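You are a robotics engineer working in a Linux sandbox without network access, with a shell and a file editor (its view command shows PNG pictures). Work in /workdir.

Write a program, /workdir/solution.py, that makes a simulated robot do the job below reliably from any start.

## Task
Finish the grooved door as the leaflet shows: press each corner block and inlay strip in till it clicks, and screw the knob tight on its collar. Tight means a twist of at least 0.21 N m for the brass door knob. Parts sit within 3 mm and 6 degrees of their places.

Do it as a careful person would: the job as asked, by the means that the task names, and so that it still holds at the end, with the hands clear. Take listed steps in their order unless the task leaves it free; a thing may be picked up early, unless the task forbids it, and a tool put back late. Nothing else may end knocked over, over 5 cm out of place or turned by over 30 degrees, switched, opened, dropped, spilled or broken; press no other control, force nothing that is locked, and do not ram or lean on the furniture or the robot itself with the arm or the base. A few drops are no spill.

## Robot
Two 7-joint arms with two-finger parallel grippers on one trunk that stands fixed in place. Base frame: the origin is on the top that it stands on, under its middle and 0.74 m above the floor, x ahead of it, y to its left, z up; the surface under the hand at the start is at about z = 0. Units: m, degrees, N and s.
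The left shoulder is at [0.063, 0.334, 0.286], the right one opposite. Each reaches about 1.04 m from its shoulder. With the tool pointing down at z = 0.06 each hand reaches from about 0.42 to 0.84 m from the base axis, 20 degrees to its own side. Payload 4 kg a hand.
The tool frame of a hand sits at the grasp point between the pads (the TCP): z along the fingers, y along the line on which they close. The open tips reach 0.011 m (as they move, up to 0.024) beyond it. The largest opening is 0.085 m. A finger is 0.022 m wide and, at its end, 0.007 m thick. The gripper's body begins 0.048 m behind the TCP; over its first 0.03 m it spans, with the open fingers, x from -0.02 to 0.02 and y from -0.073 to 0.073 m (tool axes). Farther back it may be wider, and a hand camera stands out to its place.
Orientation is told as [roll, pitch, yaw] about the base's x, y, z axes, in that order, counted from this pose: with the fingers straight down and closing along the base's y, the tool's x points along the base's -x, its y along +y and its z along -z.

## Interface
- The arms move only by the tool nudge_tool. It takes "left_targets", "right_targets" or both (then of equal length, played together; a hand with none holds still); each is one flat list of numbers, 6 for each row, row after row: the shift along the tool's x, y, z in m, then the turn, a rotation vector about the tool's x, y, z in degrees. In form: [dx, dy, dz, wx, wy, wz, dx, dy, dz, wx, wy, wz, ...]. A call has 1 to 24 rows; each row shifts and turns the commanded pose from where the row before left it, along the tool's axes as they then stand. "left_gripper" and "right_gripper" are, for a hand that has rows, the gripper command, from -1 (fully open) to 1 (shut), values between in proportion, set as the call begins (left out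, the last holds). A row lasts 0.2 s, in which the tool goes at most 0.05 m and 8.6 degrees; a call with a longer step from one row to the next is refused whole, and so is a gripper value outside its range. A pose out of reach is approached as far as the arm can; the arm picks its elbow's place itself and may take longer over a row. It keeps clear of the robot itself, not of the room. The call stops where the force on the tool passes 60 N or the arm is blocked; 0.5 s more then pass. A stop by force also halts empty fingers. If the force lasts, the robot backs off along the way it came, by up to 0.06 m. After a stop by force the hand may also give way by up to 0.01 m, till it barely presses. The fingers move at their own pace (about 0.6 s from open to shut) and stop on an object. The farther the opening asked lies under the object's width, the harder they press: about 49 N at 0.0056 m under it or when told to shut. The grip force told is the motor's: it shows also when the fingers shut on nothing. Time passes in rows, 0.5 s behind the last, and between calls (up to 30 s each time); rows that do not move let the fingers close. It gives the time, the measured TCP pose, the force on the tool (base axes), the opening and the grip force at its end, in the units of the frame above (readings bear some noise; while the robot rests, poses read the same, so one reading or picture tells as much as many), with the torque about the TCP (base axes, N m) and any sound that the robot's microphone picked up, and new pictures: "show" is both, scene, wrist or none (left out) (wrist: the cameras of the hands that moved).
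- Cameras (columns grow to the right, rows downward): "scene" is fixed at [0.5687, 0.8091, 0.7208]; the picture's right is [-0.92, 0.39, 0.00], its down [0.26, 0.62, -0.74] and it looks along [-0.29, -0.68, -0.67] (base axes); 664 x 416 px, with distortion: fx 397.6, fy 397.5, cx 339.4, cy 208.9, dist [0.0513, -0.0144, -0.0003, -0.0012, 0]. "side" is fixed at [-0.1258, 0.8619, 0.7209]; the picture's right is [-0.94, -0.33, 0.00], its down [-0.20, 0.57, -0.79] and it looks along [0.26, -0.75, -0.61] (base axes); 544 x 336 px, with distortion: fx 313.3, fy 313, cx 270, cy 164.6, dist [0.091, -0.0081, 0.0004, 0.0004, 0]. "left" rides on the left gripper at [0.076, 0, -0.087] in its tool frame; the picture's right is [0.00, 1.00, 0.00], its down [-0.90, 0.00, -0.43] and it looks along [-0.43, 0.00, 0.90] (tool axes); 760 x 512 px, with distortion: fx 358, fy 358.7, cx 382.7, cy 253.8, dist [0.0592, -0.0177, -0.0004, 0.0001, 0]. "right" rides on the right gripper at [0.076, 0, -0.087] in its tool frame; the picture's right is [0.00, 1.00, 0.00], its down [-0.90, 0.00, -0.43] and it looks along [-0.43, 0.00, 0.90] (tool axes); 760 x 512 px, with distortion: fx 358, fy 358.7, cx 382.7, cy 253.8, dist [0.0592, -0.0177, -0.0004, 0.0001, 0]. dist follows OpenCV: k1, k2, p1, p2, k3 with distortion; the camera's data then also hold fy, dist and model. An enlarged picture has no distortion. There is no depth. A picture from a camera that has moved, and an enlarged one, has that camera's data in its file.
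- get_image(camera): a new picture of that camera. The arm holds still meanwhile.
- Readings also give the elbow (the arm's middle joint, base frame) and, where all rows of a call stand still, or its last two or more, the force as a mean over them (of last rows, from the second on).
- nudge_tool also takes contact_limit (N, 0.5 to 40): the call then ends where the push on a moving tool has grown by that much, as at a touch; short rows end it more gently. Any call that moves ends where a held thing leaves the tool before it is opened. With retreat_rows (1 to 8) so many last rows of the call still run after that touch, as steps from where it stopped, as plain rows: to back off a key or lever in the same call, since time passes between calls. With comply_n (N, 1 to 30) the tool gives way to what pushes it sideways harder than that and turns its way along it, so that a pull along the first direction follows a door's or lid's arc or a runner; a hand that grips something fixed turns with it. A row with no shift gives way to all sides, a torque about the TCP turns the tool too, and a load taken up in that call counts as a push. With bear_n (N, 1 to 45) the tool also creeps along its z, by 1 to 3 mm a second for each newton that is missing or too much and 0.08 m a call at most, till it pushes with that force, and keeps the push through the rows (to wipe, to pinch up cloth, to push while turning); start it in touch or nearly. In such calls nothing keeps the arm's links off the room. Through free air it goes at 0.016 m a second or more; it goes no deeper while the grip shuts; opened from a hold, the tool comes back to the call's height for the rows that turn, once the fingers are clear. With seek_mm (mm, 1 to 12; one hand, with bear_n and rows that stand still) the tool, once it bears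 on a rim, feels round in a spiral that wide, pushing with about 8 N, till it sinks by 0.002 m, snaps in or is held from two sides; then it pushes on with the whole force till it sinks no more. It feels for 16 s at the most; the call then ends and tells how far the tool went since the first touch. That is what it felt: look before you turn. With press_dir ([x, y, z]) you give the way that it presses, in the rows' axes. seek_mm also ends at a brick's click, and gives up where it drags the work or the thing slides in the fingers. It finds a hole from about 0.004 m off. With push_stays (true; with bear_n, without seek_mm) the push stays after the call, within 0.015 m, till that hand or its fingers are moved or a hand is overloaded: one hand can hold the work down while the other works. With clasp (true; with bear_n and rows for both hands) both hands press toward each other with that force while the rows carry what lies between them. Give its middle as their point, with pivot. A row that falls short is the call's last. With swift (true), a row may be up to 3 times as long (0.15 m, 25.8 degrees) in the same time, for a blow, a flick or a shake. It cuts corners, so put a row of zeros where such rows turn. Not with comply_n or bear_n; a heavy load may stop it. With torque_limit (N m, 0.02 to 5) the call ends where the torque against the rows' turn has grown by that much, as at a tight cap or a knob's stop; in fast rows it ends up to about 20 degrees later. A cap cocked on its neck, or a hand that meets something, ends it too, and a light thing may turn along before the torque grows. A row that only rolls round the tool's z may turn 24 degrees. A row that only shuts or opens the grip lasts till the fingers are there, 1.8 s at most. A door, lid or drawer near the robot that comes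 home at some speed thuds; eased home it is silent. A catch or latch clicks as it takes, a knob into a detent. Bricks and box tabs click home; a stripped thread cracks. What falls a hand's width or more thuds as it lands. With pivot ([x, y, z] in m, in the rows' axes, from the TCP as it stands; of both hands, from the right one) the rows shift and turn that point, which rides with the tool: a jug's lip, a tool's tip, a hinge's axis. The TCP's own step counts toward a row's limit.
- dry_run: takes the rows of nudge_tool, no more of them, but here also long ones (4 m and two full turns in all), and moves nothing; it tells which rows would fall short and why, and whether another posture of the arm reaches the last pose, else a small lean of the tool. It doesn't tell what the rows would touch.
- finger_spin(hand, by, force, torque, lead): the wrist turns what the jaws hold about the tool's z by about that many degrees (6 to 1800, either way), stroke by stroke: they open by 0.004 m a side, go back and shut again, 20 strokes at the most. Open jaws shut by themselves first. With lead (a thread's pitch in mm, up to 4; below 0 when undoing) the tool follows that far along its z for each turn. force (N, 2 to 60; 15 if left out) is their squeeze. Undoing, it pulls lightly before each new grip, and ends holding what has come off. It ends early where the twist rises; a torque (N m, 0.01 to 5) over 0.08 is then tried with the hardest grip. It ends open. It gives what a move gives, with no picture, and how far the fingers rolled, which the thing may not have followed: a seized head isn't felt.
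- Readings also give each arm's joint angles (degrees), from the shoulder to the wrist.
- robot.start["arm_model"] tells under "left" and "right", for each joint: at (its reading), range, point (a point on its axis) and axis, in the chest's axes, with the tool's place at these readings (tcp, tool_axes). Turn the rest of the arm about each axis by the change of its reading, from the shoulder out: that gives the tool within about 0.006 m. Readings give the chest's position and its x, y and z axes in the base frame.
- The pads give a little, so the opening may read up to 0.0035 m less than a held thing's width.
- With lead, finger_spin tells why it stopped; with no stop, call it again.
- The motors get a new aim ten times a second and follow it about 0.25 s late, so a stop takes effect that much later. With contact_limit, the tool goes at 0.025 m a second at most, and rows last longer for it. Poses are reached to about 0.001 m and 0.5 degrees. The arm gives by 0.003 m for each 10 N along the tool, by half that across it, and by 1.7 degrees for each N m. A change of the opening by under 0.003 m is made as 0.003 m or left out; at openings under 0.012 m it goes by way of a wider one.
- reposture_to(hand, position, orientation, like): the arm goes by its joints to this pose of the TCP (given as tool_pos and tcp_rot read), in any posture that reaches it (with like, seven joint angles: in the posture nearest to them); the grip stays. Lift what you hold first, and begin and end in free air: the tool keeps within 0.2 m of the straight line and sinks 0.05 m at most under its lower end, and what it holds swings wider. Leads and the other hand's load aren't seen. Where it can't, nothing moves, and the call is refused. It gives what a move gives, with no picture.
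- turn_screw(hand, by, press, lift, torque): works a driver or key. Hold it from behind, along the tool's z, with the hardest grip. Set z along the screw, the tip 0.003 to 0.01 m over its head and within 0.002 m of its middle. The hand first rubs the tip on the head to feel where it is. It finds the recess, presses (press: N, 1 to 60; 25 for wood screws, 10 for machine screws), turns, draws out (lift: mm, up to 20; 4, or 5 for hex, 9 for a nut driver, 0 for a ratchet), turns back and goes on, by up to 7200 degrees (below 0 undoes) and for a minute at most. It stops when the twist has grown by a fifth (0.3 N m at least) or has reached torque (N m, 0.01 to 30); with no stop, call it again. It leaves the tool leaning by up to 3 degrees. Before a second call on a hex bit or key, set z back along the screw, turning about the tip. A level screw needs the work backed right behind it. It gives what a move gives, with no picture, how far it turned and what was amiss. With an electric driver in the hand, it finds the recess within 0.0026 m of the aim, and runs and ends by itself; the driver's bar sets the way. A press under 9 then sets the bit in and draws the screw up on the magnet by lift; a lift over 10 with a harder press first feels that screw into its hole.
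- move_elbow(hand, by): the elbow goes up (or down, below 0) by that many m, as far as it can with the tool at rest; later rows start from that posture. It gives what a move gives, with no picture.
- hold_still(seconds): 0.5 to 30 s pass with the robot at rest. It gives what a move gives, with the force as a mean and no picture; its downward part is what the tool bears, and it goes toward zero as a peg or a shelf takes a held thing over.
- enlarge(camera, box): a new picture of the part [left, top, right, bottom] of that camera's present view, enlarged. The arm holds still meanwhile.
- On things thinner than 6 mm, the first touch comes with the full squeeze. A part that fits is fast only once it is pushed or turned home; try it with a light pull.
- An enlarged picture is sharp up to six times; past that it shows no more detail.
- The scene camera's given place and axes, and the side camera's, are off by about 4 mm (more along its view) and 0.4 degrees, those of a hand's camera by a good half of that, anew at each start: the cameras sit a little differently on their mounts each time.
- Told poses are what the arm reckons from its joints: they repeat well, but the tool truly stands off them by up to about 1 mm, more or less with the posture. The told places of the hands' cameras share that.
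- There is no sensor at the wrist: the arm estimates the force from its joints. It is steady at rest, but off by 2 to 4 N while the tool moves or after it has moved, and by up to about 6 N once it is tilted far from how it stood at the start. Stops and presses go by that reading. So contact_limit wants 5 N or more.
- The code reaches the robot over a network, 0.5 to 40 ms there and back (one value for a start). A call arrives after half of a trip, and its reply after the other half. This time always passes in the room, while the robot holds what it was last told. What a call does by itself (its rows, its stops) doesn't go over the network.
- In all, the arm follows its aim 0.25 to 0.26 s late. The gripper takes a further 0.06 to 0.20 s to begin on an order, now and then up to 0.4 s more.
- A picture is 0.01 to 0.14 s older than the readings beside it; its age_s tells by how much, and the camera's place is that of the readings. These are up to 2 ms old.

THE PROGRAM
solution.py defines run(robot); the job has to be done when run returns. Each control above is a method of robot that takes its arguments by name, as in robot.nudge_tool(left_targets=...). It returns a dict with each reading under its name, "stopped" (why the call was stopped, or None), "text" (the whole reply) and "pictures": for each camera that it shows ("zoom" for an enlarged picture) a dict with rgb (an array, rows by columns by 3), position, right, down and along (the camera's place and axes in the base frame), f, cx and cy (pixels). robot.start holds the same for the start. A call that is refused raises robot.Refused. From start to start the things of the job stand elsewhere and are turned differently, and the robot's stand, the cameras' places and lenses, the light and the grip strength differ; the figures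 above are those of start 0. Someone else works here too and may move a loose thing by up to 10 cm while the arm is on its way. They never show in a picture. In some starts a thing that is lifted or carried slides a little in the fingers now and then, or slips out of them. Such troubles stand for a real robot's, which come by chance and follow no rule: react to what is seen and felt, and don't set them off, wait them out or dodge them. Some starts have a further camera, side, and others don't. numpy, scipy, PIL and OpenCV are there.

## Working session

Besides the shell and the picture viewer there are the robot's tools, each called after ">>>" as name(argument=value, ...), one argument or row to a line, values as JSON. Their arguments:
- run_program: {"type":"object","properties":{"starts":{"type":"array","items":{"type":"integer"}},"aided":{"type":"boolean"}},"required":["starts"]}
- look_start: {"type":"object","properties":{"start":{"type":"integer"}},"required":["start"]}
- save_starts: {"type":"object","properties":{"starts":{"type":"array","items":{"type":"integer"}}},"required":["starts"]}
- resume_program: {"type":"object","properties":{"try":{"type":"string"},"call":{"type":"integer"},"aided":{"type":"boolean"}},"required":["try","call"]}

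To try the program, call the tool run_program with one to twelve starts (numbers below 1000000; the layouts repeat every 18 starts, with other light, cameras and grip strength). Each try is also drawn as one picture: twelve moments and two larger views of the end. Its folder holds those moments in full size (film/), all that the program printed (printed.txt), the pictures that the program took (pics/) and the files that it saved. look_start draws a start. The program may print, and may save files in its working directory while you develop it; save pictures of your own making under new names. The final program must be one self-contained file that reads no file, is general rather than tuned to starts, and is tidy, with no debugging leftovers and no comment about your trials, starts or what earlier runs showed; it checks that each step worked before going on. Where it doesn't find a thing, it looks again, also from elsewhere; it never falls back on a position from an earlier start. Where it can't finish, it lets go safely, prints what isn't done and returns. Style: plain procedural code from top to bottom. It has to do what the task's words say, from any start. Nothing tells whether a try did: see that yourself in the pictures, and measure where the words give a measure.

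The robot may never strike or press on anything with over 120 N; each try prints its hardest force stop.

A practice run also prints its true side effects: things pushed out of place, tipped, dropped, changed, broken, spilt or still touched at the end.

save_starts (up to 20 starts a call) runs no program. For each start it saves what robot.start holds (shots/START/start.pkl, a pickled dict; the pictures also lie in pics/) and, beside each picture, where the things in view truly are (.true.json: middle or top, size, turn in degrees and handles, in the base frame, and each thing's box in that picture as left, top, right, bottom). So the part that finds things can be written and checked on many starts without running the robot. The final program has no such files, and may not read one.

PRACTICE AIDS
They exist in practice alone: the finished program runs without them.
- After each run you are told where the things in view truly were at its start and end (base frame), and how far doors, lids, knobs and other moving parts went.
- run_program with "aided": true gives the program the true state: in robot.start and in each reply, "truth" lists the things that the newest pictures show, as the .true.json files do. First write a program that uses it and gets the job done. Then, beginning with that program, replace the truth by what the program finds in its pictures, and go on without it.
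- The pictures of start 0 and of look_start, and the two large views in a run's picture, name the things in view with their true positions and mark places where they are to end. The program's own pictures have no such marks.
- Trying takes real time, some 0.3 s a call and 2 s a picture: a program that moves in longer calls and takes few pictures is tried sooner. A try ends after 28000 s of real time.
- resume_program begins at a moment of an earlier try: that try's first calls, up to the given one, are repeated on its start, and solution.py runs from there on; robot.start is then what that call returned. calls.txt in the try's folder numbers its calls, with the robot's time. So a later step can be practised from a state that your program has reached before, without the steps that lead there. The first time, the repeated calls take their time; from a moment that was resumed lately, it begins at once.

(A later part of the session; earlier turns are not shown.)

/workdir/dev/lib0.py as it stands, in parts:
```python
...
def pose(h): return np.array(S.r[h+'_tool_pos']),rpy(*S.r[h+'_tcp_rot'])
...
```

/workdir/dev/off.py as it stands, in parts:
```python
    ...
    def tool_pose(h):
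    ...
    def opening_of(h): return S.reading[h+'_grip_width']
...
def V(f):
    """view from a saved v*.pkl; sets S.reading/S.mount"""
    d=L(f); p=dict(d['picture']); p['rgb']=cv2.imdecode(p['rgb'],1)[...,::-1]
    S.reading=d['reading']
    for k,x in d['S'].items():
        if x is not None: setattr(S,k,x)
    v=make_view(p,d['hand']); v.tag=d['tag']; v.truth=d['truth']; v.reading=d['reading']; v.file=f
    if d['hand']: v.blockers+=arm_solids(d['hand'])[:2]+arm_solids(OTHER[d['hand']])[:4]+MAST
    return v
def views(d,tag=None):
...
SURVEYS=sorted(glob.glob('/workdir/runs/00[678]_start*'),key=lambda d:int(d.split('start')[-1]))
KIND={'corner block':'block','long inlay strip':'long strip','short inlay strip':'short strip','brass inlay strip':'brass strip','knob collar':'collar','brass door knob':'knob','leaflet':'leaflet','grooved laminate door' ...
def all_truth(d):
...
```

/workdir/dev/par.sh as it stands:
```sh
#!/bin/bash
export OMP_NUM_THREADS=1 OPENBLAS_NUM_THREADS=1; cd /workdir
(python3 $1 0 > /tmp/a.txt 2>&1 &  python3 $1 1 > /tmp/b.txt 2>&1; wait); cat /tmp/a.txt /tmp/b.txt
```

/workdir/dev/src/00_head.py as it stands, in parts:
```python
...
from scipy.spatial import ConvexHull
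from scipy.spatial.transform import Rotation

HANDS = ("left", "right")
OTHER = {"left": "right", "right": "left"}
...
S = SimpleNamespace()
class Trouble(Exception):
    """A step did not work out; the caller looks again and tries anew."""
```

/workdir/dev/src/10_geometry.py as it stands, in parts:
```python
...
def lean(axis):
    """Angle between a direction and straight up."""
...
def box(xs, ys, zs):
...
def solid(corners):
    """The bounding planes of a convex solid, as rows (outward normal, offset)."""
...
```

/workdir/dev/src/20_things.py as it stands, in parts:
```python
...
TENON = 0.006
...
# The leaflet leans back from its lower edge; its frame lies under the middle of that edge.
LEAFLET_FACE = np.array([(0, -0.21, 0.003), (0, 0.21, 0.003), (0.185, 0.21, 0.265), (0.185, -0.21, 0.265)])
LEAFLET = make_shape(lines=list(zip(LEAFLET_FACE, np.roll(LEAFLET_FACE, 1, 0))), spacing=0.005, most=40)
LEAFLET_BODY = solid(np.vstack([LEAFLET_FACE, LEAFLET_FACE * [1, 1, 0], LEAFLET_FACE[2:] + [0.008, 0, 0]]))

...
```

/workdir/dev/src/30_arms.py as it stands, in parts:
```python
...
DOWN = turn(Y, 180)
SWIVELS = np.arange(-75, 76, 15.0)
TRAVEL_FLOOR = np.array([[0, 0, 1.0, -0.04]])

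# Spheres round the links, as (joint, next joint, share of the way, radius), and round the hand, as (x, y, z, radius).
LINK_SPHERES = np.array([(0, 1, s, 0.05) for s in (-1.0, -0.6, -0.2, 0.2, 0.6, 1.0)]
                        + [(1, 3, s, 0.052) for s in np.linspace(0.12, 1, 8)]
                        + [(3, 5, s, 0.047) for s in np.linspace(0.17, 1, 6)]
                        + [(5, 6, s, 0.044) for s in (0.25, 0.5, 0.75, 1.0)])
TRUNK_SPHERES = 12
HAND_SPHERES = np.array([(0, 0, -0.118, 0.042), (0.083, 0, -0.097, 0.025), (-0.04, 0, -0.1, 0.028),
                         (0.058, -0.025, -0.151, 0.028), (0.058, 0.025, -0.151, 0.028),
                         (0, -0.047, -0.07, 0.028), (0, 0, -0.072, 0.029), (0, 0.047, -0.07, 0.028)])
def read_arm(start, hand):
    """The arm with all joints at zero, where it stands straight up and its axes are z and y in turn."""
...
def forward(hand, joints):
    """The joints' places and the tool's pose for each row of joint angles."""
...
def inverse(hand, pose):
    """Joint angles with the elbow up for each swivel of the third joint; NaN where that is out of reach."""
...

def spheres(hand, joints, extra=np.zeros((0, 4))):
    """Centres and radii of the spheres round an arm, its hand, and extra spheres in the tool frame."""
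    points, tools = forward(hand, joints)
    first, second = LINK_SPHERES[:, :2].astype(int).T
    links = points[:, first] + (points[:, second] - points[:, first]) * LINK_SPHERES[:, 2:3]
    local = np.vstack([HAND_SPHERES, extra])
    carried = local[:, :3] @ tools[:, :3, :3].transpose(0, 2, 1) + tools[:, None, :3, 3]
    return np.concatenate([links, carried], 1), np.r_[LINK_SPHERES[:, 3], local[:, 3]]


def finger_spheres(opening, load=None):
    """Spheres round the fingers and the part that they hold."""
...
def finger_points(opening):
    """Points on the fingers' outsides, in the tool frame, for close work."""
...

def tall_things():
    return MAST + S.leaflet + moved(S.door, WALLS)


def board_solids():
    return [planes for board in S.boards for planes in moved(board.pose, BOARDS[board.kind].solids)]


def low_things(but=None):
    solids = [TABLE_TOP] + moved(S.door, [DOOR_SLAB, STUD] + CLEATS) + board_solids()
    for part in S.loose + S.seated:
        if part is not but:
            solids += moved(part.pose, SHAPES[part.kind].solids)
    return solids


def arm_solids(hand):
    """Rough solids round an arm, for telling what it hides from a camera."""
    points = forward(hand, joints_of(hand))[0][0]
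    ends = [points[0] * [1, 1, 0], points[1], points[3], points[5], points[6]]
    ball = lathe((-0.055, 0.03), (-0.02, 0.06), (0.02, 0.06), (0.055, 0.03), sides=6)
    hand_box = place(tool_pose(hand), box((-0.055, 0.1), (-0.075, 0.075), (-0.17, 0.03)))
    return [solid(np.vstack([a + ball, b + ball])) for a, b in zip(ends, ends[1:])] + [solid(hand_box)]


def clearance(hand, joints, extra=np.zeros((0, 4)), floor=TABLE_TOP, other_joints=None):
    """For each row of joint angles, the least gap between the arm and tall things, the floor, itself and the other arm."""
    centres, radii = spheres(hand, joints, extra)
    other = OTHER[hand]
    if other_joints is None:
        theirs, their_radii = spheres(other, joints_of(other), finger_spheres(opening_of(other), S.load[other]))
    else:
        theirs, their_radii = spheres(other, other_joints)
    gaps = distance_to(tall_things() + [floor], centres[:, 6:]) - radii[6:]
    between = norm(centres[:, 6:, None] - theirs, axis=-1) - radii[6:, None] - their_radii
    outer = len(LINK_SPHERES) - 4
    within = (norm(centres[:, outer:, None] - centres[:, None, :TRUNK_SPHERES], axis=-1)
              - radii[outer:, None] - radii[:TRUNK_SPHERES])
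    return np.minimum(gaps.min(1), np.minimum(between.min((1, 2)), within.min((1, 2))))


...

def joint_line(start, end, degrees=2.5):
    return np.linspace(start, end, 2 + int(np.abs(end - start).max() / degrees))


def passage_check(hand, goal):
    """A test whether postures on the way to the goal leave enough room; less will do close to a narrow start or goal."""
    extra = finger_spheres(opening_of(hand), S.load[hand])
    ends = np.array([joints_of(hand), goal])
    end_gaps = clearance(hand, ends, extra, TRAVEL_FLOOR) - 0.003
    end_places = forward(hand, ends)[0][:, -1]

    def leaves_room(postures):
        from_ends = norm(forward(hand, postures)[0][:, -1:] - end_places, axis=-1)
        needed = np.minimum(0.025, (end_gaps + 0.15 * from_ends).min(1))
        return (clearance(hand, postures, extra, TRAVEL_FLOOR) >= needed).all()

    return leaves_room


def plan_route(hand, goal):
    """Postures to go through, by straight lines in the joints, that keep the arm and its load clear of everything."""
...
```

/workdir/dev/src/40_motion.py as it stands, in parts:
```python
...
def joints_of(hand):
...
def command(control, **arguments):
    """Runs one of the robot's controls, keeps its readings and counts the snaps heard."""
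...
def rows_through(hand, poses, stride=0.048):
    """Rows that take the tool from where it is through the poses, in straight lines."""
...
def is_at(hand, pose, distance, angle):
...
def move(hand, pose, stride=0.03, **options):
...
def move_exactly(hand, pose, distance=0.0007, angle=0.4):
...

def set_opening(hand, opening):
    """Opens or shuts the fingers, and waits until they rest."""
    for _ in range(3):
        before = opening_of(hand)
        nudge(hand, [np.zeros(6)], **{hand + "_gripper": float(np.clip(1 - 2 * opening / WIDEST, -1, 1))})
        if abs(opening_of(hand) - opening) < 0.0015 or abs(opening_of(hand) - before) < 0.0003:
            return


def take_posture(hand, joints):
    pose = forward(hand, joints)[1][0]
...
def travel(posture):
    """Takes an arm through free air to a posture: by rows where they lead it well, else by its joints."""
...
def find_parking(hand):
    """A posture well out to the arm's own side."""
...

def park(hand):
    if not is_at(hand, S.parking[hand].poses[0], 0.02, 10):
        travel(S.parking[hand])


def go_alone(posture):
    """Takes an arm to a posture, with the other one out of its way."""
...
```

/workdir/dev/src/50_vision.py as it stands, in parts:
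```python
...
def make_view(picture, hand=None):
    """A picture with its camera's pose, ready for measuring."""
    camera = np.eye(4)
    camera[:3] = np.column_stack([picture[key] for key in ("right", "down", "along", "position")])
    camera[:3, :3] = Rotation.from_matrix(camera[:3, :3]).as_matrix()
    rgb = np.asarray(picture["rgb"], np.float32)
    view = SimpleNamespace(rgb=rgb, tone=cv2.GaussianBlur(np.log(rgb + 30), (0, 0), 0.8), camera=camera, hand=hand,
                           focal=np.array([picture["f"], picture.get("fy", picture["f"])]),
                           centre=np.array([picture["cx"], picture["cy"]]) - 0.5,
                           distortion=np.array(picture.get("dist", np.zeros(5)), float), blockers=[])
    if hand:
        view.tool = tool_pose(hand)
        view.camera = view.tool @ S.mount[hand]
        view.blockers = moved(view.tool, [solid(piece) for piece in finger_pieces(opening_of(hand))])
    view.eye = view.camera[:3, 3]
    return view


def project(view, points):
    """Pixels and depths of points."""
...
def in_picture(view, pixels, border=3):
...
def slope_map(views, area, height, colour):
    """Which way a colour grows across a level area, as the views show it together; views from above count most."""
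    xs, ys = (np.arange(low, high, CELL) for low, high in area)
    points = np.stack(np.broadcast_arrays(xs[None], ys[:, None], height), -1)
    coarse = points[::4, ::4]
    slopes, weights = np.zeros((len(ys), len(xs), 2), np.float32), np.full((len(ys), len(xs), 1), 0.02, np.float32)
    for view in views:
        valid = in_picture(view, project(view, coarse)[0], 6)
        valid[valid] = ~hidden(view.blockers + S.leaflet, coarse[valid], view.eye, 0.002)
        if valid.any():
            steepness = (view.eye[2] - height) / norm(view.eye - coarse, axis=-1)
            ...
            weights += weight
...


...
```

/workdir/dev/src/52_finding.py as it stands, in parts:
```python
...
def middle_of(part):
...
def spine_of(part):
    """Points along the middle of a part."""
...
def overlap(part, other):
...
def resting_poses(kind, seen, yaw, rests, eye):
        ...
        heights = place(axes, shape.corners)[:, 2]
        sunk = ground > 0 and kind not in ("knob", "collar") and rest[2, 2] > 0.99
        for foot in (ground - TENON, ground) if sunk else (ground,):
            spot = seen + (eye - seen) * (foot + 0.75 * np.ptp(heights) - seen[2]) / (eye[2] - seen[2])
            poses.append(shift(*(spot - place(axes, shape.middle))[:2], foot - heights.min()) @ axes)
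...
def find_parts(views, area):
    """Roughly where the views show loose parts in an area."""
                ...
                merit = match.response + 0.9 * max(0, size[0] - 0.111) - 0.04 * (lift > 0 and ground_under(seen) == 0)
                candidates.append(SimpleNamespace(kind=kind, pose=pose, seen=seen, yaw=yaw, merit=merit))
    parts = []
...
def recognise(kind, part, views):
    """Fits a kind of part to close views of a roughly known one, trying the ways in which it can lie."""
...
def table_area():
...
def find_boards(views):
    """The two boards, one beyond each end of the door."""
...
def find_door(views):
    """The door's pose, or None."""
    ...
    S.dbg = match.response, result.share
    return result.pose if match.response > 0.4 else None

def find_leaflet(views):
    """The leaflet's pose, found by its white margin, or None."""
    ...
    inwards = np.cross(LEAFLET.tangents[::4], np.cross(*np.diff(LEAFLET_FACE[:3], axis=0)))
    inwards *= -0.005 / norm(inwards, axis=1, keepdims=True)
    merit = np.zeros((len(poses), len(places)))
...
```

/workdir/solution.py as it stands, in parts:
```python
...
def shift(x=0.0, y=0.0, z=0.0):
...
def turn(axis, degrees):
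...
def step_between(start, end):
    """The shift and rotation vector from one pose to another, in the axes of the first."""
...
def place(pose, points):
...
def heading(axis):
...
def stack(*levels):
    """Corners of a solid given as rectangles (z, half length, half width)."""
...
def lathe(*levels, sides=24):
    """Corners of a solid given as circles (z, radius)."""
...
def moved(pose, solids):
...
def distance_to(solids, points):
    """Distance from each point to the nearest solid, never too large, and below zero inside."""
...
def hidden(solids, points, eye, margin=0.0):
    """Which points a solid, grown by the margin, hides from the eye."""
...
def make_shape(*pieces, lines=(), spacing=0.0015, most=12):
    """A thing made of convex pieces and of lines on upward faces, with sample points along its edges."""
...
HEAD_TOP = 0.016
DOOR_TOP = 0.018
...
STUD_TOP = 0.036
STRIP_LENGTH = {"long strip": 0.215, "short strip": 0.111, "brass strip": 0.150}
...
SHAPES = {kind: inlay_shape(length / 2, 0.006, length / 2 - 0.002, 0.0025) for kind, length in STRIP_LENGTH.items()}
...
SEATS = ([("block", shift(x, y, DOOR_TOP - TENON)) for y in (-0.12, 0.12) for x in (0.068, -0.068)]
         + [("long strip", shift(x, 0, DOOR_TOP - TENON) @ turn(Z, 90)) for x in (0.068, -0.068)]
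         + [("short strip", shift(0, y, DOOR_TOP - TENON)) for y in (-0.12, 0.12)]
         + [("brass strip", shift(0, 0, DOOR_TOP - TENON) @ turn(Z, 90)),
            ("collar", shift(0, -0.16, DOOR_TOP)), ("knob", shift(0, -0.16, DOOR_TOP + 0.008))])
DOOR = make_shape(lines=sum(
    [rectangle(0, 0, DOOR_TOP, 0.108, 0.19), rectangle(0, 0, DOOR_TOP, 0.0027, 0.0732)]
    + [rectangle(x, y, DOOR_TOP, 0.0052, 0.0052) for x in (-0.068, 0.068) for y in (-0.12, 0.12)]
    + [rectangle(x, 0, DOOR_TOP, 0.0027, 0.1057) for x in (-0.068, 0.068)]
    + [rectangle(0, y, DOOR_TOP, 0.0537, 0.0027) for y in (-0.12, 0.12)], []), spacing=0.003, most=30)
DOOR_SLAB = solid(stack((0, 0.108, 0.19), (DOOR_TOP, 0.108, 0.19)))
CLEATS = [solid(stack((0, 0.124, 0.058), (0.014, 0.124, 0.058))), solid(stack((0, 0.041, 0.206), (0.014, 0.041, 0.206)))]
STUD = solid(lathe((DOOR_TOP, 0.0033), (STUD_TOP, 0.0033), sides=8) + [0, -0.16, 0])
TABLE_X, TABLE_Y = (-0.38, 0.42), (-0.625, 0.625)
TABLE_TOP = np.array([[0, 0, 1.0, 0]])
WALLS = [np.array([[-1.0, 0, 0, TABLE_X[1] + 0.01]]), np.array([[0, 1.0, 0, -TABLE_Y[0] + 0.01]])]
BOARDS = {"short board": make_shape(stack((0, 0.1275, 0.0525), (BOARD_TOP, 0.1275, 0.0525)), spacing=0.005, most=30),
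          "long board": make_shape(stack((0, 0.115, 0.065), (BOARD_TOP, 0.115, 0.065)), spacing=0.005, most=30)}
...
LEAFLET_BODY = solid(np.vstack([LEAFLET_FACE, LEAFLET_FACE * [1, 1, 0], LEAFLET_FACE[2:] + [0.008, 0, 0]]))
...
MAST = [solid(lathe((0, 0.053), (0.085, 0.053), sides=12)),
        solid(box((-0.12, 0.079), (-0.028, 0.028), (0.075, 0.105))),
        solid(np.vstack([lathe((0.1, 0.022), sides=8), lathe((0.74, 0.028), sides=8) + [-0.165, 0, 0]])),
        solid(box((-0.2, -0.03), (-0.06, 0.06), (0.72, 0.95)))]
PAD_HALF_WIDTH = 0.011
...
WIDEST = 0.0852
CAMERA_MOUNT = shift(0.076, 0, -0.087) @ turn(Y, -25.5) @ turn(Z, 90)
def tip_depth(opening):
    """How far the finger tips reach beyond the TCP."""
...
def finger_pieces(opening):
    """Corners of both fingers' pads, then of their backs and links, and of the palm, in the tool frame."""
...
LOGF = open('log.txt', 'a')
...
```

```bash
cd /workdir; python3 - <<'E'
p='dev/src/20_things.py'; s=open(p).read()
s=s.replace("(0.185, 0.21, 0.265), (0.185, -0.21, 0.265)","(0.151, 0.21, 0.265), (0.151, -0.21, 0.265)")
s=s.replace("LEAFLET_BODY = solid(np.vstack([LEAFLET_FACE, LEAFLET_FACE * [1, 1, 0], LEAFLET_FACE[2:] + [0.008, 0, 0]]))",
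"""LEAFLET_BODY = solid(np.vstack([LEAFLET_FACE, LEAFLET_FACE[2:] + [0.008, 0, 0], box((0, 0.195), (-0.21, 0.21), [0])]))
LEAFLET_ZONE = solid(np.vstack([LEAFLET_FACE * [1, 1.8, 1], box((0, 0.4), (-0.38, 0.38), [0])]) + [0.12, 0, 0])""")
open(p,'w').write(s)
p='dev/src/52_finding.py'; s=open(p).read()
s=s.replace("inwards *= -0.005 /","inwards *= 0.005 /")
s=s.replace("return result.pose if match.response > 0.4 else None","return result.pose if match.response > 0.3 and result.share > 0.3 else None")
open(p,'w').write(s)
p='dev/src/50_vision.py'; s=open(p).read()
s=s.replace("np.full((len(ys), len(xs), 1), 0.02, np.float32)","np.full((len(ys), len(xs), 1), 0.002, np.float32)")
open(p,'w').write(s)
E
sed -i 's/^    r=fit(DOOR.*$//; s/print(s,.survey.*/print(s,flush=True)/' dev/t.py; dev/par.sh dev/t.py
cat > dev/t3.py <<'E'
exec(open('/workdir/dev/off.py').read())
for d in SURVEYS[int(sys.argv[1])::2]:
    vs=views(d,'survey'); T=all_truth(d); S.boards=find_boards(vs); S.seated=[]; P=find_parts(vs,table_area()); B=S.boards; LF=S.leaflet
    out=[]
    for v in views(d,'close'):
        S.boards=B; t=v.tag[1]; c=np.array(t['centre']); kind=KIND[t['name']]
        p=min([p for p in P if p.kind==kind],key=lambda p:norm(middle_of(p)-c)); t0=time.time()
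        r=recognise(kind,p,[v]); r.kind=kind
        e=(middle_of(r)-c)*1e3; tilt=lean(r.pose[:3,2]); bad=abs(tilt-t['tilt'])>5 or norm(e)>2.5 or r.share<0.6
        out.append((v.file,kind,r.pose,r.share,e,tilt,t['tilt'],time.time()-t0))
        if bad: print(d[-7:],v.file[-8:],kind,'share %.2f'%r.share,e.round(1),'tilt %.0f/%d'%(tilt,t['tilt']),'%.1fs'%(time.time()-t0),flush=True)
    pickle.dump(out,open('/tmp/rec_%s.pkl'%d[-2:],'wb'))
E
dev/par.sh dev/t3.py
```

```text
start18 leaf [0.81 0.62] [ 2.  1. -1.] 1.2s door [0.47 0.46] [1. 1. 0.] 0.8s door [0.46 0.46] [1. 1. 0.] 0.6s
start20 leaf [0.6 0.8] [-0.  1. -1.] 1.0s door [0.54 0.41] [ 0. -2. -0.] 0.7s door [0.54 0.45] [ 0. -2. -0.] 0.5s
start22 leaf [0.78 0.64] [ 2. -1. -1.] 1.2s door [0.56 0.81] [ 1. -0. -0.] 0.6s door [0.59 0.81] [ 1. -0. -0.] 0.5s
start24 leaf [0.67 0.7 ] [-1.  8. -0.] 1.1s door [0.6  0.55] [ 3. -9.  0.] 0.6s door [0.53 0.63] [ 3. -2.  0.] 0.4s
start26 leaf [0.66 0.59] [2. 2. 0.] 1.1s door [0.53 0.49] [ 3. -8. -1.] 0.5s door [0.5  0.59] [ 4. -1.  0.] 0.4s
start28 leaf [0.5  0.73] [-1.  1. -0.] 0.9s door [0.6  0.52] [-3.  0. -0.] 0.5s door [0.57 0.51] [-3.  1. -0.] 0.4s
start30 leaf [0.76 0.7 ] [ 1. -0. -0.] 1.0s door [0.67 0.51] [ 7. -2.  0.] 0.6s door [0.67 0.53] [ 7. -2.  0.] 0.4s
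start32 leaf [0.73 0.68] [-1.  0.  0.] 1.0s door [0.57 0.52] [ 2.  1. -1.] 0.6s door [0.28 0.87] [-330.  -50.    0.] 0.4s
start34 leaf [0.67 0.72] [ 1. -0.  0.] 0.7s door [0.57 0.42] [-1. -0.  0.] 0.6s door [0.39 0.42] [ 4. -0.  0.] 0.4s
start19 leaf [0.69 0.64] [2. 1. 0.] 1.2s door [0.55 0.46] [-4. -1.  1.] 0.8s door [0.56 0.43] [-4. -1.  1.] 0.6s
start21 leaf [0.97 0.71] [ 1.  0. -0.] 1.2s door [0.59 0.57] [4. 4. 0.] 0.6s door [0.47 0.66] [ 3.  3. -0.] 0.5s
start23 leaf [0.46 0.66] [-2.  3. -0.] 1.1s door [0.7  0.58] [ 3. -1.  0.] 0.6s door [0.72 0.59] [ 3. -1.  0.] 0.6s
start25 leaf [1.21 0.58] [ 1. -1. -0.] 1.5s door [0.58 0.61] [-3. -5.  0.] 0.6s door [0.37 0.7 ] [-4. -5.  1.] 0.5s
start27 leaf [0.51 0.76] [-2.  0.  0.] 1.0s door [0.59 0.53] [-0. -3.  0.] 0.6s door [0.63 0.59] [ -0. -11.   0.] 0.5s
start29 leaf [0.91 0.77] [1. 1. 0.] 1.3s door [0.64 0.48] [ 1. -1.  0.] 0.7s door [0.58 0.47] [ 1. -1. -0.] 0.5s
start31 leaf [1.01 0.67] [-1. -0. -0.] 1.1s door [0.67 0.57] [ 3.  2. -0.] 0.6s door [0.59 0.55] [ 3. -3. -0.] 0.5s
start33 leaf [0.68 0.7 ] [-0.  1. -0.] 1.1s door [0.5 0.4] [ 1.  3. -0.] 0.6s door [0.5  0.56] [ 1.  3. -0.] 0.5s
start35 leaf [0.63 0.66] [2. 2. 1.] 1.0s door [0.59 0.48] [ 5. -2.  0.] 0.6s door [0.59 0.61] [5. 3. 0.] 0.5s
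start18 v020.pkl long strip share 0.72 [-0.2  0.6  5.7] tilt 2/0 0.1s
start26 v019.pkl long strip share 0.56 [-0.3  0.2 -0.2] tilt 0/0 0.2s
start26 v020.pkl long strip share 0.55 [-0.3 -2.   5.7] tilt 0/0 0.2s
start32 v019.pkl long strip share 0.60 [-0.7 -1.  -0. ] tilt 0/0 0.2s
start21 v020.pkl long strip share 0.77 [-4.1 -0.3  5.9] tilt 2/0 0.1s
start27 v019.pkl long strip share 0.59 [ 0.5 -0.3 -0.1] tilt 0/0 0.2s
start29 v021.pkl long strip share 0.84 [2.6 0.4 5.9] tilt 2/0 0.1s
```

```bash
cd /workdir; python3 - <<'E'
p='dev/src/52_finding.py'; s=open(p).read()
s=s.replace('''        sunk = ground > 0 and kind not in ("knob", "collar") and rest[2, 2] > 0.99
        for foot in (ground - TENON, ground) if sunk else (ground,):
''','''        feet = [ground]
        if ground > 0 and rest[2, 2] > 0.99 and kind not in ("knob", "collar"):
            feet = [ground - TENON] + feet * (kind == "block")
        for foot in feet:
''')
s=s.replace("return result.pose if match.response > 0.3 and result.share > 0.3 else None","return result.pose if match.response > 0.22 and match.response + result.share > 0.7 else None")
import re
s=re.sub(r"    S\.dbg = .*\n","",s)
open(p,'w').write(s)
E
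dev/par.sh dev/t3.py; python3 - <<'E'
import pickle,glob,numpy as np
np.set_printoptions(precision=2,suppress=True,linewidth=150)
R=[r for f in glob.glob('/tmp/rec_*.pkl') for r in pickle.load(open(f,'rb'))]
for k in sorted({r[1] for r in R}):
    A=[r for r in R if r[1]==k]; e=np.array([r[4] for r in A]); sh=np.array([r[3] for r in A])
    print(k,len(A),'share',np.percentile(sh,[0,10,50,100]),'rms',np.sqrt((e**2).mean(0)),'max',abs(e).max(0),'dtilt',max(abs(r[5]-r[6]) for r in A).round(1),'t',np.mean([r[7] for r in A]).round(2))
E
```

```text
start26 v019.pkl long strip share 0.56 [-0.3  0.2 -0.2] tilt 0/0 0.1s
start26 v020.pkl long strip share 0.56 [-0.6  0.   0.1] tilt 0/0 0.1s
start32 v019.pkl long strip share 0.60 [-0.7 -1.  -0. ] tilt 0/0 0.2s
start27 v019.pkl long strip share 0.59 [ 0.5 -0.3 -0.1] tilt 0/0 0.2s
start29 v021.pkl long strip share 0.80 [-3.  -0.6  0. ] tilt 0/0 0.1s
block 68 share [0.84 0.89 0.93 0.97] rms [0.58 0.76 0.09] max [1.34 1.93 0.29] dtilt 1.5 t 0.15
brass strip 17 share [0.79 0.83 0.88 0.94] rms [0.62 0.63 0.18] max [1.36 1.33 0.38] dtilt 0.9 t 0.07
collar 17 share [0.75 0.87 0.91 0.95] rms [0.53 0.61 0.16] max [1.6  1.31 0.43] dtilt 0.7 t 0.02
knob 17 share [0.89 0.91 0.93 0.96] rms [0.67 0.54 0.17] max [1.39 1.17 0.45] dtilt 0.5 t 0.04
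long strip 34 share [0.56 0.6  0.71 0.95] rms [0.89 0.48 0.14] max [2.99 1.03 0.29] dtilt 1.5 t 0.1
short strip 34 share [0.61 0.69 0.77 0.9 ] rms [0.61 0.62 0.2 ] max [1.9  1.85 0.55] dtilt 1.8 t 0.1
```

```bash
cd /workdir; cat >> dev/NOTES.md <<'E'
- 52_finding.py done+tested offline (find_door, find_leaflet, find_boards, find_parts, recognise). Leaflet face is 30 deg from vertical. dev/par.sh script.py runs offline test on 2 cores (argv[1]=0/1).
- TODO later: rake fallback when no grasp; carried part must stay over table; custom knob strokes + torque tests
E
python3 - <<'E'
p='dev/src/30_arms.py'; s=open(p).read()
old=s[s.index('def tall_things'):s.index('def joint_line')]
new='''def tall_things():
    return MAST + S.leaflet + moved(S.door, WALLS)


def trunks():
    return [solid(lathe((0, 0.048), (0.3, 0.048), sides=12) + S.arms[hand].points[0] * [1, 1, 0]) for hand in HANDS]


def board_solids():
    return [planes for board in S.boards for planes in moved(board.pose, BOARDS[board.kind].solids)]


def things_near(point, but=None, reach=0.2):
    """The solids near a place that fingers have to keep off."""
    solids = [TABLE_TOP] + moved(S.door, [DOOR_SLAB, STUD] + CLEATS) + board_solids() + tall_things() + trunks()
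    for part in S.loose + S.seated:
        if part is not but:
            solids += moved(part.pose, SHAPES[part.kind].solids)
    return [planes for planes in solids if distance_to([planes], point[None])[0] < reach]


def arm_solids(hand):
    """Rough solids round an arm and its hand, for telling what they hide from a camera."""
    points = forward(hand, joints_of(hand))[0][0]
    ends = [points[0] * [1, 1, 0], points[1], points[3], points[5], points[7] + (points[6] - points[7]) * 0.6]
    ball = lathe((-0.055, 0.03), (-0.02, 0.06), (0.02, 0.06), (0.055, 0.03), sides=6)
    fingers = moved(tool_pose(hand), [solid(piece) for piece in finger_pieces(opening_of(hand))])
    return [solid(np.vstack([a + ball, b + ball])) for a, b in zip(ends, ends[1:])] + fingers


def clearance(hand, joints, extra=NO_SPHERES, floor=WORK_FLOOR, beside=None):
    """For each row of joint angles, the least gap between the arm and tall things, the floor, itself and the other arm.

    The other arm is taken as it stands, or in the posture given as beside.
    """
    centres, radii = spheres(hand, joints, extra)
    other = OTHER[hand]
    if beside:
        theirs, their_radii = spheres(other, beside.joints, finger_spheres(0.016))
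    else:
        theirs, their_radii = spheres(other, joints_of(other), finger_spheres(opening_of(other), S.load[other]))
    gaps = distance_to(tall_things() + [floor], centres[:, 6:]) - radii[6:]
    between = cdist(centres[:, 6:].reshape(-1, 3), theirs[0]) - their_radii
    outer = len(LINK_SPHERES) - 4
    within = (norm(centres[:, outer:, None] - centres[:, None, :TRUNK_SPHERES], axis=-1)
              - radii[outer:, None] - radii[:TRUNK_SPHERES])
    return np.minimum(np.minimum(gaps, between.min(1).reshape(gaps.shape) - radii[6:]).min(1), within.min((1, 2)))


def best_posture(hand, poses, extra=NO_SPHERES, floor=WORK_FLOOR, beside=None):
    """The easiest posture that carries the tool through all the poses, with its cost; None if there is none.

    The other arm is taken to be parked, or in the posture given as beside.
    """
    joints = np.array([inverse(hand, pose) for pose in poses])
    usable = (np.abs(np.diff(joints, axis=0, prepend=joints[:1])) < 90).all((0, 2))
    if not usable.any():
        return None
    joints = joints[:, usable]
    gap = clearance(hand, joints.reshape(-1, 7), extra, floor, beside or S.parking[OTHER[hand]]).reshape(len(poses), -1).min(0)
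    limits = S.arms[hand].limits
    room = np.minimum(joints - limits[:, 0], limits[:, 1] - joints).min(0)
    cost = (np.maximum(0, 1 - room / [20, 20, 20, 8, 20, 15, 20]).sum(1) + (joints[0, :, 2] / 60) ** 2
            + 2 * np.maximum(0, 1 - gap / 0.03) + np.abs(joints[0] - joints_of(hand)).max(1) / 250)
    cost[gap < 0.008] = np.inf
    best = cost.argmin()
    if np.isfinite(cost[best]):
        return SimpleNamespace(hand=hand, joints=joints[0, best], cost=cost[best], poses=poses, gap=gap[best])


def cheapest(choices):
    return min(filter(None, choices), key=lambda choice: choice.cost, default=None)


'''
s=s.replace(old,new)
s=s.replace("def spheres(hand, joints, extra=np.zeros((0, 4))):","def spheres(hand, joints, extra=NO_SPHERES):")
s=s.replace("TRAVEL_FLOOR = np.array([[0, 0, 1.0, -0.04]])\n","WORK_FLOOR, TRAVEL_FLOOR = np.array([[0, 0, 1.0, -0.012]]), np.array([[0, 0, 1.0, -0.04]])\nNO_SPHERES = np.zeros((0, 4))\n")
old=s[s.index('    def leaves_room'):s.index('    return leaves_room')]
new='''    def leaves_room(postures):
        places = forward(hand, postures)[0][:, -1]
        from_ends = norm(places[:, None] - end_places, axis=-1)
        if S.load[hand] and (off_table(places) > np.maximum(off_table(end_places).max() + 0.01, -0.04)).any():
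            return False
        needed = np.minimum(0.025, (end_gaps + 0.15 * from_ends).min(1))
        return (clearance(hand, postures, extra, TRAVEL_FLOOR) >= needed).all()

'''
s=s.replace(old,new)
s=s.replace('''def passage_check(''','''def off_table(points):
    """How far points lie outside the part of the table from which a fallen thing can be picked up."""
    x, y, _ = place(inv(S.door), points).T
    behind_leaflet = 0.015 - distance_to(S.leaflet, points * [1, 1, 0] + [-0.12, 0, 0.001])
    return np.max([TABLE_X[0] - x, x - TABLE_X[1], TABLE_Y[0] - y, y - TABLE_Y[1], behind_leaflet - 0.04], axis=0)


def passage_check(''')
open(p,'w').write(s)
p='dev/src/00_head.py'; s=open(p).read()
s=s.replace("from scipy.spatial.transform","from scipy.spatial.distance import cdist\nfrom scipy.spatial.transform")
open(p,'w').write(s)
p='dev/src/50_vision.py'; s=open(p).read()
s=s.replace('''        view.blockers = moved(view.tool, [solid(piece) for piece in finger_pieces(opening_of(hand))])
''','''        own = arm_solids(hand)
        view.blockers = own[:2] + own[4:] + arm_solids(OTHER[hand]) + MAST
    else:
        view.blockers = arm_solids("left") + arm_solids("right") + MAST
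''')
s=s.replace("np.array(picture.get(\"dist\", np.zeros(5)), float), blockers=[])","np.array(picture.get(\"dist\", np.zeros(5)), float))")
open(p,'w').write(s)
p='dev/off.py'; s=open(p).read()
s=s.replace("    if d['hand']: v.blockers+=arm_solids(d['hand'])[:2]+arm_solids(OTHER[d['hand']])[:4]+MAST\n","")
open(p,'w').write(s)
E
cat > dev/src/55_looking.py <<'E'
# ---------------------------------------------------------------- looking

def lens_at(hand, pose):
    """What a hand's camera would see with the tool at a pose."""
    camera = pose @ S.mount[hand]
    return SimpleNamespace(**{**vars(S.lens[hand]), "camera": camera, "eye": camera[:3, 3]})


def look(hand, points=None, margin=0.015):
    """A picture from a hand's camera; enlarged round the points if any are given."""
    if points is not None:
        lens = lens_at(hand, tool_pose(hand))
        pixels, depth = project(lens, points)
        size = np.array(lens.rgb.shape[1::-1], float)
        border = margin * lens.focal[0] / np.median(depth)
        low, high = np.clip(pixels.min(0) - border, 0, size), np.clip(pixels.max(0) + border, 0, size)
        half = size / 2 * max(((high - low) / size).max(), 0.2)
        if half[0] < 0.4 * size[0]:
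            middle = np.clip((low + high) / 2, half, size - half)
            corners = [int(value) for value in np.r_[middle - half, middle + half]]
            return make_view(S.robot.enlarge(camera=hand, box=corners)["pictures"]["zoom"], hand)
    return make_view(S.robot.get_image(camera=hand)["pictures"][hand], hand)


def corners_of(part):
    return place(part.pose, SHAPES[part.kind].corners)


def calibrate_camera(hand):
    """Finds where the camera really sits on the hand from how it sees the open fingers; tells whether that worked."""
    a, tip = opening_of(hand) / 2, tip_depth(opening_of(hand))
    outline = [(side * x, z) for side in (-1, 1) for x, z in ((0.0109, tip - 0.0372), (0.0109, tip - 0.0021), (0.0088, tip))]
    pads = make_shape(*[np.array([(x, side * y, z) for x, z in outline for y in ys])
                        for side in (-1, 1) for ys in ((a, a + 0.0015), (a + 0.0015, a + 0.0066))])
    view = look(hand)
    view.blockers = []
    result = best_fit(pads, [view.tool @ shift(0, 0, z) for z in (-0.004, 0, 0.004)], [view],
                      [0.003] * 3 + [0.01] * 3, [0.002, 0.001, 5e-4, 2e-4, 1e-4], view.tool)
    if result.share > 0.45:
        S.mount[hand] = inv(result.pose) @ view.camera
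    return result.share > 0.45


def camera_pose(hand, eye, yaw, pitch):
    """The tool pose that puts the camera at the eye; the pitch tips the camera's view back towards straight down."""
    axes = turn(Z, yaw) @ turn(Y, pitch) @ DOWN
    return shift(*(eye - place(axes, S.mount[hand][:3, 3]))) @ axes


def reach_cost(hand, point):
    """Prefers the nearer arm, and the one that is at work already."""
    return 2 * norm((point - S.arms[hand].points[0])[:2]) + 0.3 * (not is_parked(OTHER[hand]))


def look_at(target, distance, yaws):
    """Brings the camera of an empty hand to where it sees the target from that far, turned to one of the yaws."""
    choices = []
    for hand, (rank, yaw), (slant, pitch) in product(HANDS, enumerate(yaws), ((20, 0), (15, 20), (35, 0), (0, 15))):
        eye = target + place(turn(Z, yaw) @ turn(Y, -slant), [0, 0, distance])
        if S.load[hand] or hidden(S.leaflet + MAST + trunks(), target[None] + 0.01 * Z, eye, 0.005)[0]:
            continue
        posture = best_posture(hand, [camera_pose(hand, eye, yaw, pitch)], finger_spheres(opening_of(hand)), TRAVEL_FLOOR)
        if posture:
            posture.cost += 0.15 * (rank // 2) + 0.02 * abs(slant - 20) + reach_cost(hand, target)
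            choices.append(posture)
    if not choices:
        raise Trouble("no camera can get a view of the place")
    go_alone(cheapest(choices))
    return cheapest(choices).hand


def table_cells():
    xs, ys = (np.arange(low + 0.04, high - 0.03, 0.025) for low, high in (TABLE_X, TABLE_Y))
    cells = place(S.door, box(xs, ys, [0.01]))
    return cells[distance_to(S.leaflet + MAST + trunks(), cells) > 0.015]


def cells_seen(lens, cells, blockers):
    seen = in_picture(lens, project(lens, cells)[0], 25) & (norm(cells - lens.eye, axis=1) < 1.3 * lens.eye[2])
    seen[seen] = ~hidden(blockers + S.leaflet, cells[seen], lens.eye, 0.005)
    return seen


def look_over(cells, weights, height):
    """Pictures from above that together show the cells, as far as their weights make it worth while."""
    fingers = [solid(piece) for piece in finger_pieces(WIDEST)]
    choices = []
    for _ in range(200):
        eye = cells[S.random.choice(len(cells), p=weights / weights.sum())] + [*S.random.normal(0, 0.04, 2), height]
        hand = "left" if eye[1] + S.random.normal(0, 0.04) > S.door[1, 3] / 2 else "right"
        pose = camera_pose(hand, eye, S.random.uniform(0, 360), S.random.choice([5, 15]))
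        posture = best_posture(hand, [pose], finger_spheres(WIDEST), TRAVEL_FLOOR)
        if posture and posture.cost < 2.5 and not S.load[hand]:
            posture.seen = cells_seen(lens_at(hand, pose), cells, moved(pose, fingers) + MAST + trunks())
            choices.append(posture)
    plan, wanted = [], weights.copy()
    while choices and len(plan) < 12:
        posture = max(choices, key=lambda choice: wanted @ choice.seen / (4 + choice.cost))
        if wanted @ posture.seen < 0.015 * weights.sum():
            break
        plan.append(posture)
        wanted[posture.seen] *= 0.05
    views = []
    for posture in sorted(plan, key=lambda posture: (is_parked(posture.hand), posture.hand, posture.joints[6])):
        try:
            go_alone(posture)
            set_opening(posture.hand, WIDEST)
            views.append(look(posture.hand))
        except Trouble:
            back_off()
    return views


def locate_door(start):
    """Finds the door in the first pictures, or else from higher up; until then it is taken to lie straight ahead."""
    views = [make_view(picture, name if name in HANDS else None) for name, picture in start["pictures"].items()]
    for attempt in range(4):
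        pose = find_door(views)
        if pose is not None:
            S.door = pose
            return
        hand = HANDS[attempt % 2]
        move(hand, shift(-0.06, 0, max(0.0, 0.4 - tool_pose(hand)[2, 3])) @ tool_pose(hand))
        views += [look(hand), make_view(S.robot.get_image(camera="scene")["pictures"]["scene"])]
    raise Trouble("the door was not found")


def survey():
    """Looks over the table until the leaflet, the boards and all parts that are still needed are found."""
    views = []
    for attempt in range(3):
        cells = table_cells()
        seen = sum(cells_seen(view, cells, view.blockers).astype(float) for view in views) + np.zeros(len(cells))
        views += look_over(cells, 0.1 ** seen, 0.4 - 0.05 * attempt)
        if not views:
            continue
        S.door = fit(DOOR, S.door, views, [0.008, 0.008, 0, 0, 0, 1.5], [0.004, 0.002, 0.001]).pose
        leaflet = find_leaflet(views)
        if leaflet is not None:
            S.leaflet = moved(leaflet, [LEAFLET_BODY])
        S.boards = find_boards(views)
        S.loose = find_parts(views, table_area())
        if leaflet is not None and len(S.boards) == len(BOARDS) and len(S.loose + S.seated) == len(SEATS):
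            return


def search_near(point):
    """Looks anew at the loose parts round a place."""
    cells = table_cells()
    cells = cells[norm((cells - point)[:, :2], axis=1) < 0.16]
    views = look_over(cells, np.ones(len(cells)), 0.33) if len(cells) else []
    if views:
        table = table_area()
        found = find_parts(views, np.clip(point[:2, None] + [-0.26, 0.26], table[:, :1], table[:, 1:]))
        kept = [part for part in S.loose if norm((middle_of(part) - point)[:2]) > 0.14
                and not any(overlap(part, other) or overlap(other, part) for other in found)]
        S.loose = found + kept


def examine(part):
    """Takes a close look at a roughly known part; tells whether it is there, and then notes just how it lies."""
    turns = (90, 270, 60, 240, 120, 300, 30, 210, 150, 330, 0, 180) if part.kind in STRIP_LENGTH else range(0, 360, 45)
    hand = look_at(middle_of(part), 0.21, part.yaw + np.array(turns))
    view = look(hand, corners_of(part), 0.025)
    kinds = ("block", "knob") if part.kind in ("block", "knob") else (part.kind,)
    results = {kind: recognise(kind, part, [view]) for kind in kinds}
    kind = max(kinds, key=lambda kind: results[kind].score)
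    if results[kind].share < 0.5:
        return False
    part.kind, part.pose, part.view = kind, results[kind].pose, view
    part.seen = middle_of(part)
    return True


def find(kind, near):
    """The loose part of a kind that lies nearest to a place, closely examined."""
    for attempt in range(6):
        parts = [part for part in S.loose if part.kind == kind]
        if not parts:
            survey()
            parts = [part for part in S.loose if part.kind == kind]
        if parts:
            part = min(parts, key=lambda part: norm(middle_of(part) - near) + part.failures)
            if not examine(part):
                S.loose = [other for other in S.loose if other is not part]
                search_near(middle_of(part))
            elif part.kind == kind:
                return part
    raise Trouble("no %s was found" % kind)


E
cat > dev/src/60_grasping.py <<'E'
# ---------------------------------------------------------------- choosing a grip

# How low fingers may reach on a part, in its own frame, so that they stay above the door when it is seated.
LOWEST_TIP = {"block": TENON + 0.0015, "collar": 0.0012, "knob": 0.012, **{kind: TENON + 0.0015 for kind in STRIP_LENGTH}}
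SYMMETRY = {"block": 90, "collar": 30, "knob": 30, **{kind: 180 for kind in STRIP_LENGTH}}
HOVER = 0.045


def ways_to_hold(kind):
    """For each way: the pads' axes at the middle of the faces held, in the part's frame, and points on those faces."""
    if kind in STRIP_LENGTH:
        reach = STRIP_LENGTH[kind] / 2 - 0.012
        holds = [(shift(x, 0, z) @ turn(X, roll), width, 0.007, 0.004, least)
                 for x in np.linspace(-reach, reach, 1 + 2 * int(reach / 0.01))
                 for roll, z, width, least in ((0, 0.010, 0.012, 0.3), (90, 0.008, 0.016, 0.7))]
        tilts = [side + tilt for side in (0, 180) for tilt in (-30, -15, 0, 15, 30)]
    else:
        z, width, half_length, half_height, apart = {"block": (0.010, 0.024, 0.012, 0.004, 90), "knob": (0.021, 0.030, 0.001, 0.005, 22.5),
                                                     "collar": (0.004, 0.034, 0.001, 0.004, 22.5)}[kind]
        holds = [(turn(Z, yaw) @ shift(0, 0, z), width, half_length, half_height, 0.15 if kind == "block" else 0.4)
                 for yaw in np.arange(0, 180, apart)]
        tilts = np.arange(-180, 180, 15)
    ways = []
    for (frame, width, half_length, half_height, least), tilt in product(holds, tilts):
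        face = box(np.linspace(-half_length, half_length, 9), [0], np.linspace(-half_height, half_height, 9))
        ways.append(SimpleNamespace(frame=frame @ DOWN @ turn(Y, tilt), width=width, face=place(turn(Y, -tilt), face), least=least))
    return ways


def firmest_grip(kind, way, pose, solids, for_seat):
    """Shifts the pads on a part at a pose to where they hold most of it and keep off the solids; None if they cannot."""
    shifts = box(np.arange(-0.009, 0.0091, 0.003), [0], np.arange(-0.01, 0.0071, 0.0005))
    on_pad = way.face - shifts[:, None]
    held = (np.clip((PAD_HALF_WIDTH - np.abs(on_pad[..., 0])) / 0.003, 0, 1) * np.clip(0.5 - on_pad[..., 2] / 0.001, 0, 1)).mean(1)
    cost = 2 * (1 - held) + 20 * np.abs(shifts[:, 0]) + 10 * np.abs(shifts[:, 2])
    shifts[:, 2] -= tip_depth(way.width)
    tips = place(way.frame, shifts[:, None] + [(x, 0, tip_depth(way.width)) for x in (-PAD_HALF_WIDTH, PAD_HALF_WIDTH)])
    usable = (held >= way.least) & (place(pose, tips)[..., 2].min(1) > 0.0012)
    if for_seat:
        usable &= tips[..., 2].min(1) > LOWEST_TIP[kind] - 1e-6
    shifts, cost = shifts[usable], cost[usable]

    def gaps(opening, back=0.0):
        return distance_to(solids, place(pose @ way.frame, shifts[:, None] + finger_points(opening) - back * Z)).min(1, initial=1)

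    cost = np.where(gaps(way.width) > 0.001, cost, np.inf)
    best = None
    for spare, penalty in ((0.007, 0), (0.0045, 0.3), (0.003, 0.7), (0.002, 1.2)):
        opening = way.width + 2 * spare
        if np.isfinite(cost).any() and (not best or cost.min() + penalty < best.cost):
            free = np.where(np.minimum(gaps(opening), gaps(opening, 0.01)) > 0.001, cost + penalty, np.inf)
            if free.min() < (best.cost if best else np.inf):
                best = SimpleNamespace(tool=way.frame @ shift(*shifts[free.argmin()]), opening=opening, cost=free.min())
    return best


def shows_an_end(hand, load):
    """Whether the hand's camera sees an end of the strip that it holds."""
    lens, ends = lens_at(hand, np.eye(4)), spine_of(SimpleNamespace(kind=load.kind, pose=load.grip))[[0, -1]]
    return (in_picture(lens, project(lens, ends)[0], 20) & (ends[:, 0] > 0.025)).any()


def plan_seating(hand, load, seat):
    """The posture in which a hand best puts its load on the seat; None if it cannot, held as it is."""
    if lean(-load.grip[2, :3]) > 50 or (load.kind in STRIP_LENGTH and not shows_an_end(hand, load)):
        return None
    solids, choices = things_near((S.door @ seat)[:3, 3]), []
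    for yaw in range(0, 360, SYMMETRY[load.kind]):
        goal = S.door @ seat @ turn(Z, yaw) @ inv(load.grip)
        if distance_to(solids, place(goal, finger_points(load.width + 0.006))).min() > -0.0015:
            posture = best_posture(hand, [shift(0, 0, HOVER) @ goal, goal])
            if posture:
                posture.seat = seat @ turn(Z, yaw)
                choices.append(posture)
    return cheapest(choices)


def plan_grasp(part, seat):
    """The best hand and grip for a part: one that can take it to its seat, or else one from which to grip it anew."""
    options = []
    for way in ways_to_hold(part.kind):
        slant, off_top, off_middle = lean(-(part.pose @ way.frame)[:3, 2]), lean(-way.frame[:3, 2]), abs(way.frame[0, 3])
        if slant < 56:
            if off_top < 50:
                options.append((slant / 40 + off_top / 40 + off_middle / 0.05, way, True))
            if part.kind in STRIP_LENGTH:
                options.append((5 + slant / 40 + max(0, 0.043 - off_middle) / 0.015 + off_middle / 0.2, way, False))
            else:
                options.append((6 + slant / 60 + off_top / 20, way, False))
    solids, best = things_near(middle_of(part), part), None
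    for base_cost, way, direct in sorted(options, key=lambda option: option[0]):
        if best and base_cost + 1.5 > best.cost:
            break
        grip = firmest_grip(part.kind, way, part.pose, solids, direct)
        for hand, flip in product(HANDS, (0, 180)) if grip else ():
            tool = part.pose @ grip.tool @ turn(Z, flip)
            posture = best_posture(hand, [tool @ shift(0, 0, -HOVER), tool, shift(0, 0, HOVER) @ tool])
            if posture:
                posture.load = SimpleNamespace(kind=part.kind, grip=inv(tool) @ part.pose, width=way.width)
                posture.opening = grip.opening
                posture.cost += base_cost + grip.cost + reach_cost(hand, tool[:3, 3]) - 0.5 + part.failures * S.random.random()
                if direct and (not best or posture.cost < best.cost):
                    seating = plan_seating(hand, posture.load, seat)
                    posture.cost += 0.5 * seating.cost if seating else np.inf
                if posture.cost < (best.cost if best else np.inf):
                    best = posture
    return best


# ---------------------------------------------------------------- picking up, handing over and setting down

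def feel_towards(hand, pose, stride=0.004, limit=8):
    """Moves slowly to a pose and stops at a touch; tells how far from it the tool ended."""
    nudge(hand, rows_through(hand, [pose], stride), contact_limit=limit)
    check_load(hand)
    return norm(tool_pose(hand)[:3, 3] - pose[:3, 3])


def close_on(hand, load):
    """Shuts the fingers; if they do not find the width that they should, they open again."""
    before = opening_of(hand)
    set_opening(hand, 0)
    if not load.width - 0.0045 < opening_of(hand) < load.width + 0.002:
        set_opening(hand, before)
        raise Trouble("the fingers did not close properly on the %s" % load.kind)
    S.load[hand] = load


def let_go(hand, spare=0.004):
    load, S.load[hand] = S.load[hand], None
    set_opening(hand, load.width + 2 * spare)


def pick_up(part, seat):
    """Grips a part that was just examined and lifts it; tells with which hand."""
    plan = plan_grasp(part, seat)
    part.failures += 1
    if not plan:
        raise Trouble("no way to grip the %s" % part.kind)
    hand, load, shape = plan.hand, plan.load, SHAPES[part.kind]
    set_opening(hand, plan.opening)
    go_alone(plan)
    view, blockers = look(hand, corners_of(part)), moved(S.door, [DOOR_SLAB]) + board_solids()
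    both = fit(shape, part.pose, [part.view, view], [0.002, 0.002, 0.0005, 1, 1, 2], [0.001, 0.0005], None, blockers)
    result = fit(shape, both.pose, [view], [0.002, 0.002, 1e-4, 0.2, 0.2, 2], [0.001, 0.0005, 0.00025], None, blockers)
    if result.share < 0.45:
        raise Trouble("the %s is no longer where it was" % part.kind)
    part.pose = result.pose
    tool = part.pose @ inv(load.grip)
    move(hand, tool @ shift(0, 0, -0.026))
    move_exactly(hand, tool @ shift(0, 0, -0.022))
    if feel_towards(hand, tool) > 0.0025:
        raise Trouble("the fingers met something on the way to the %s" % part.kind)
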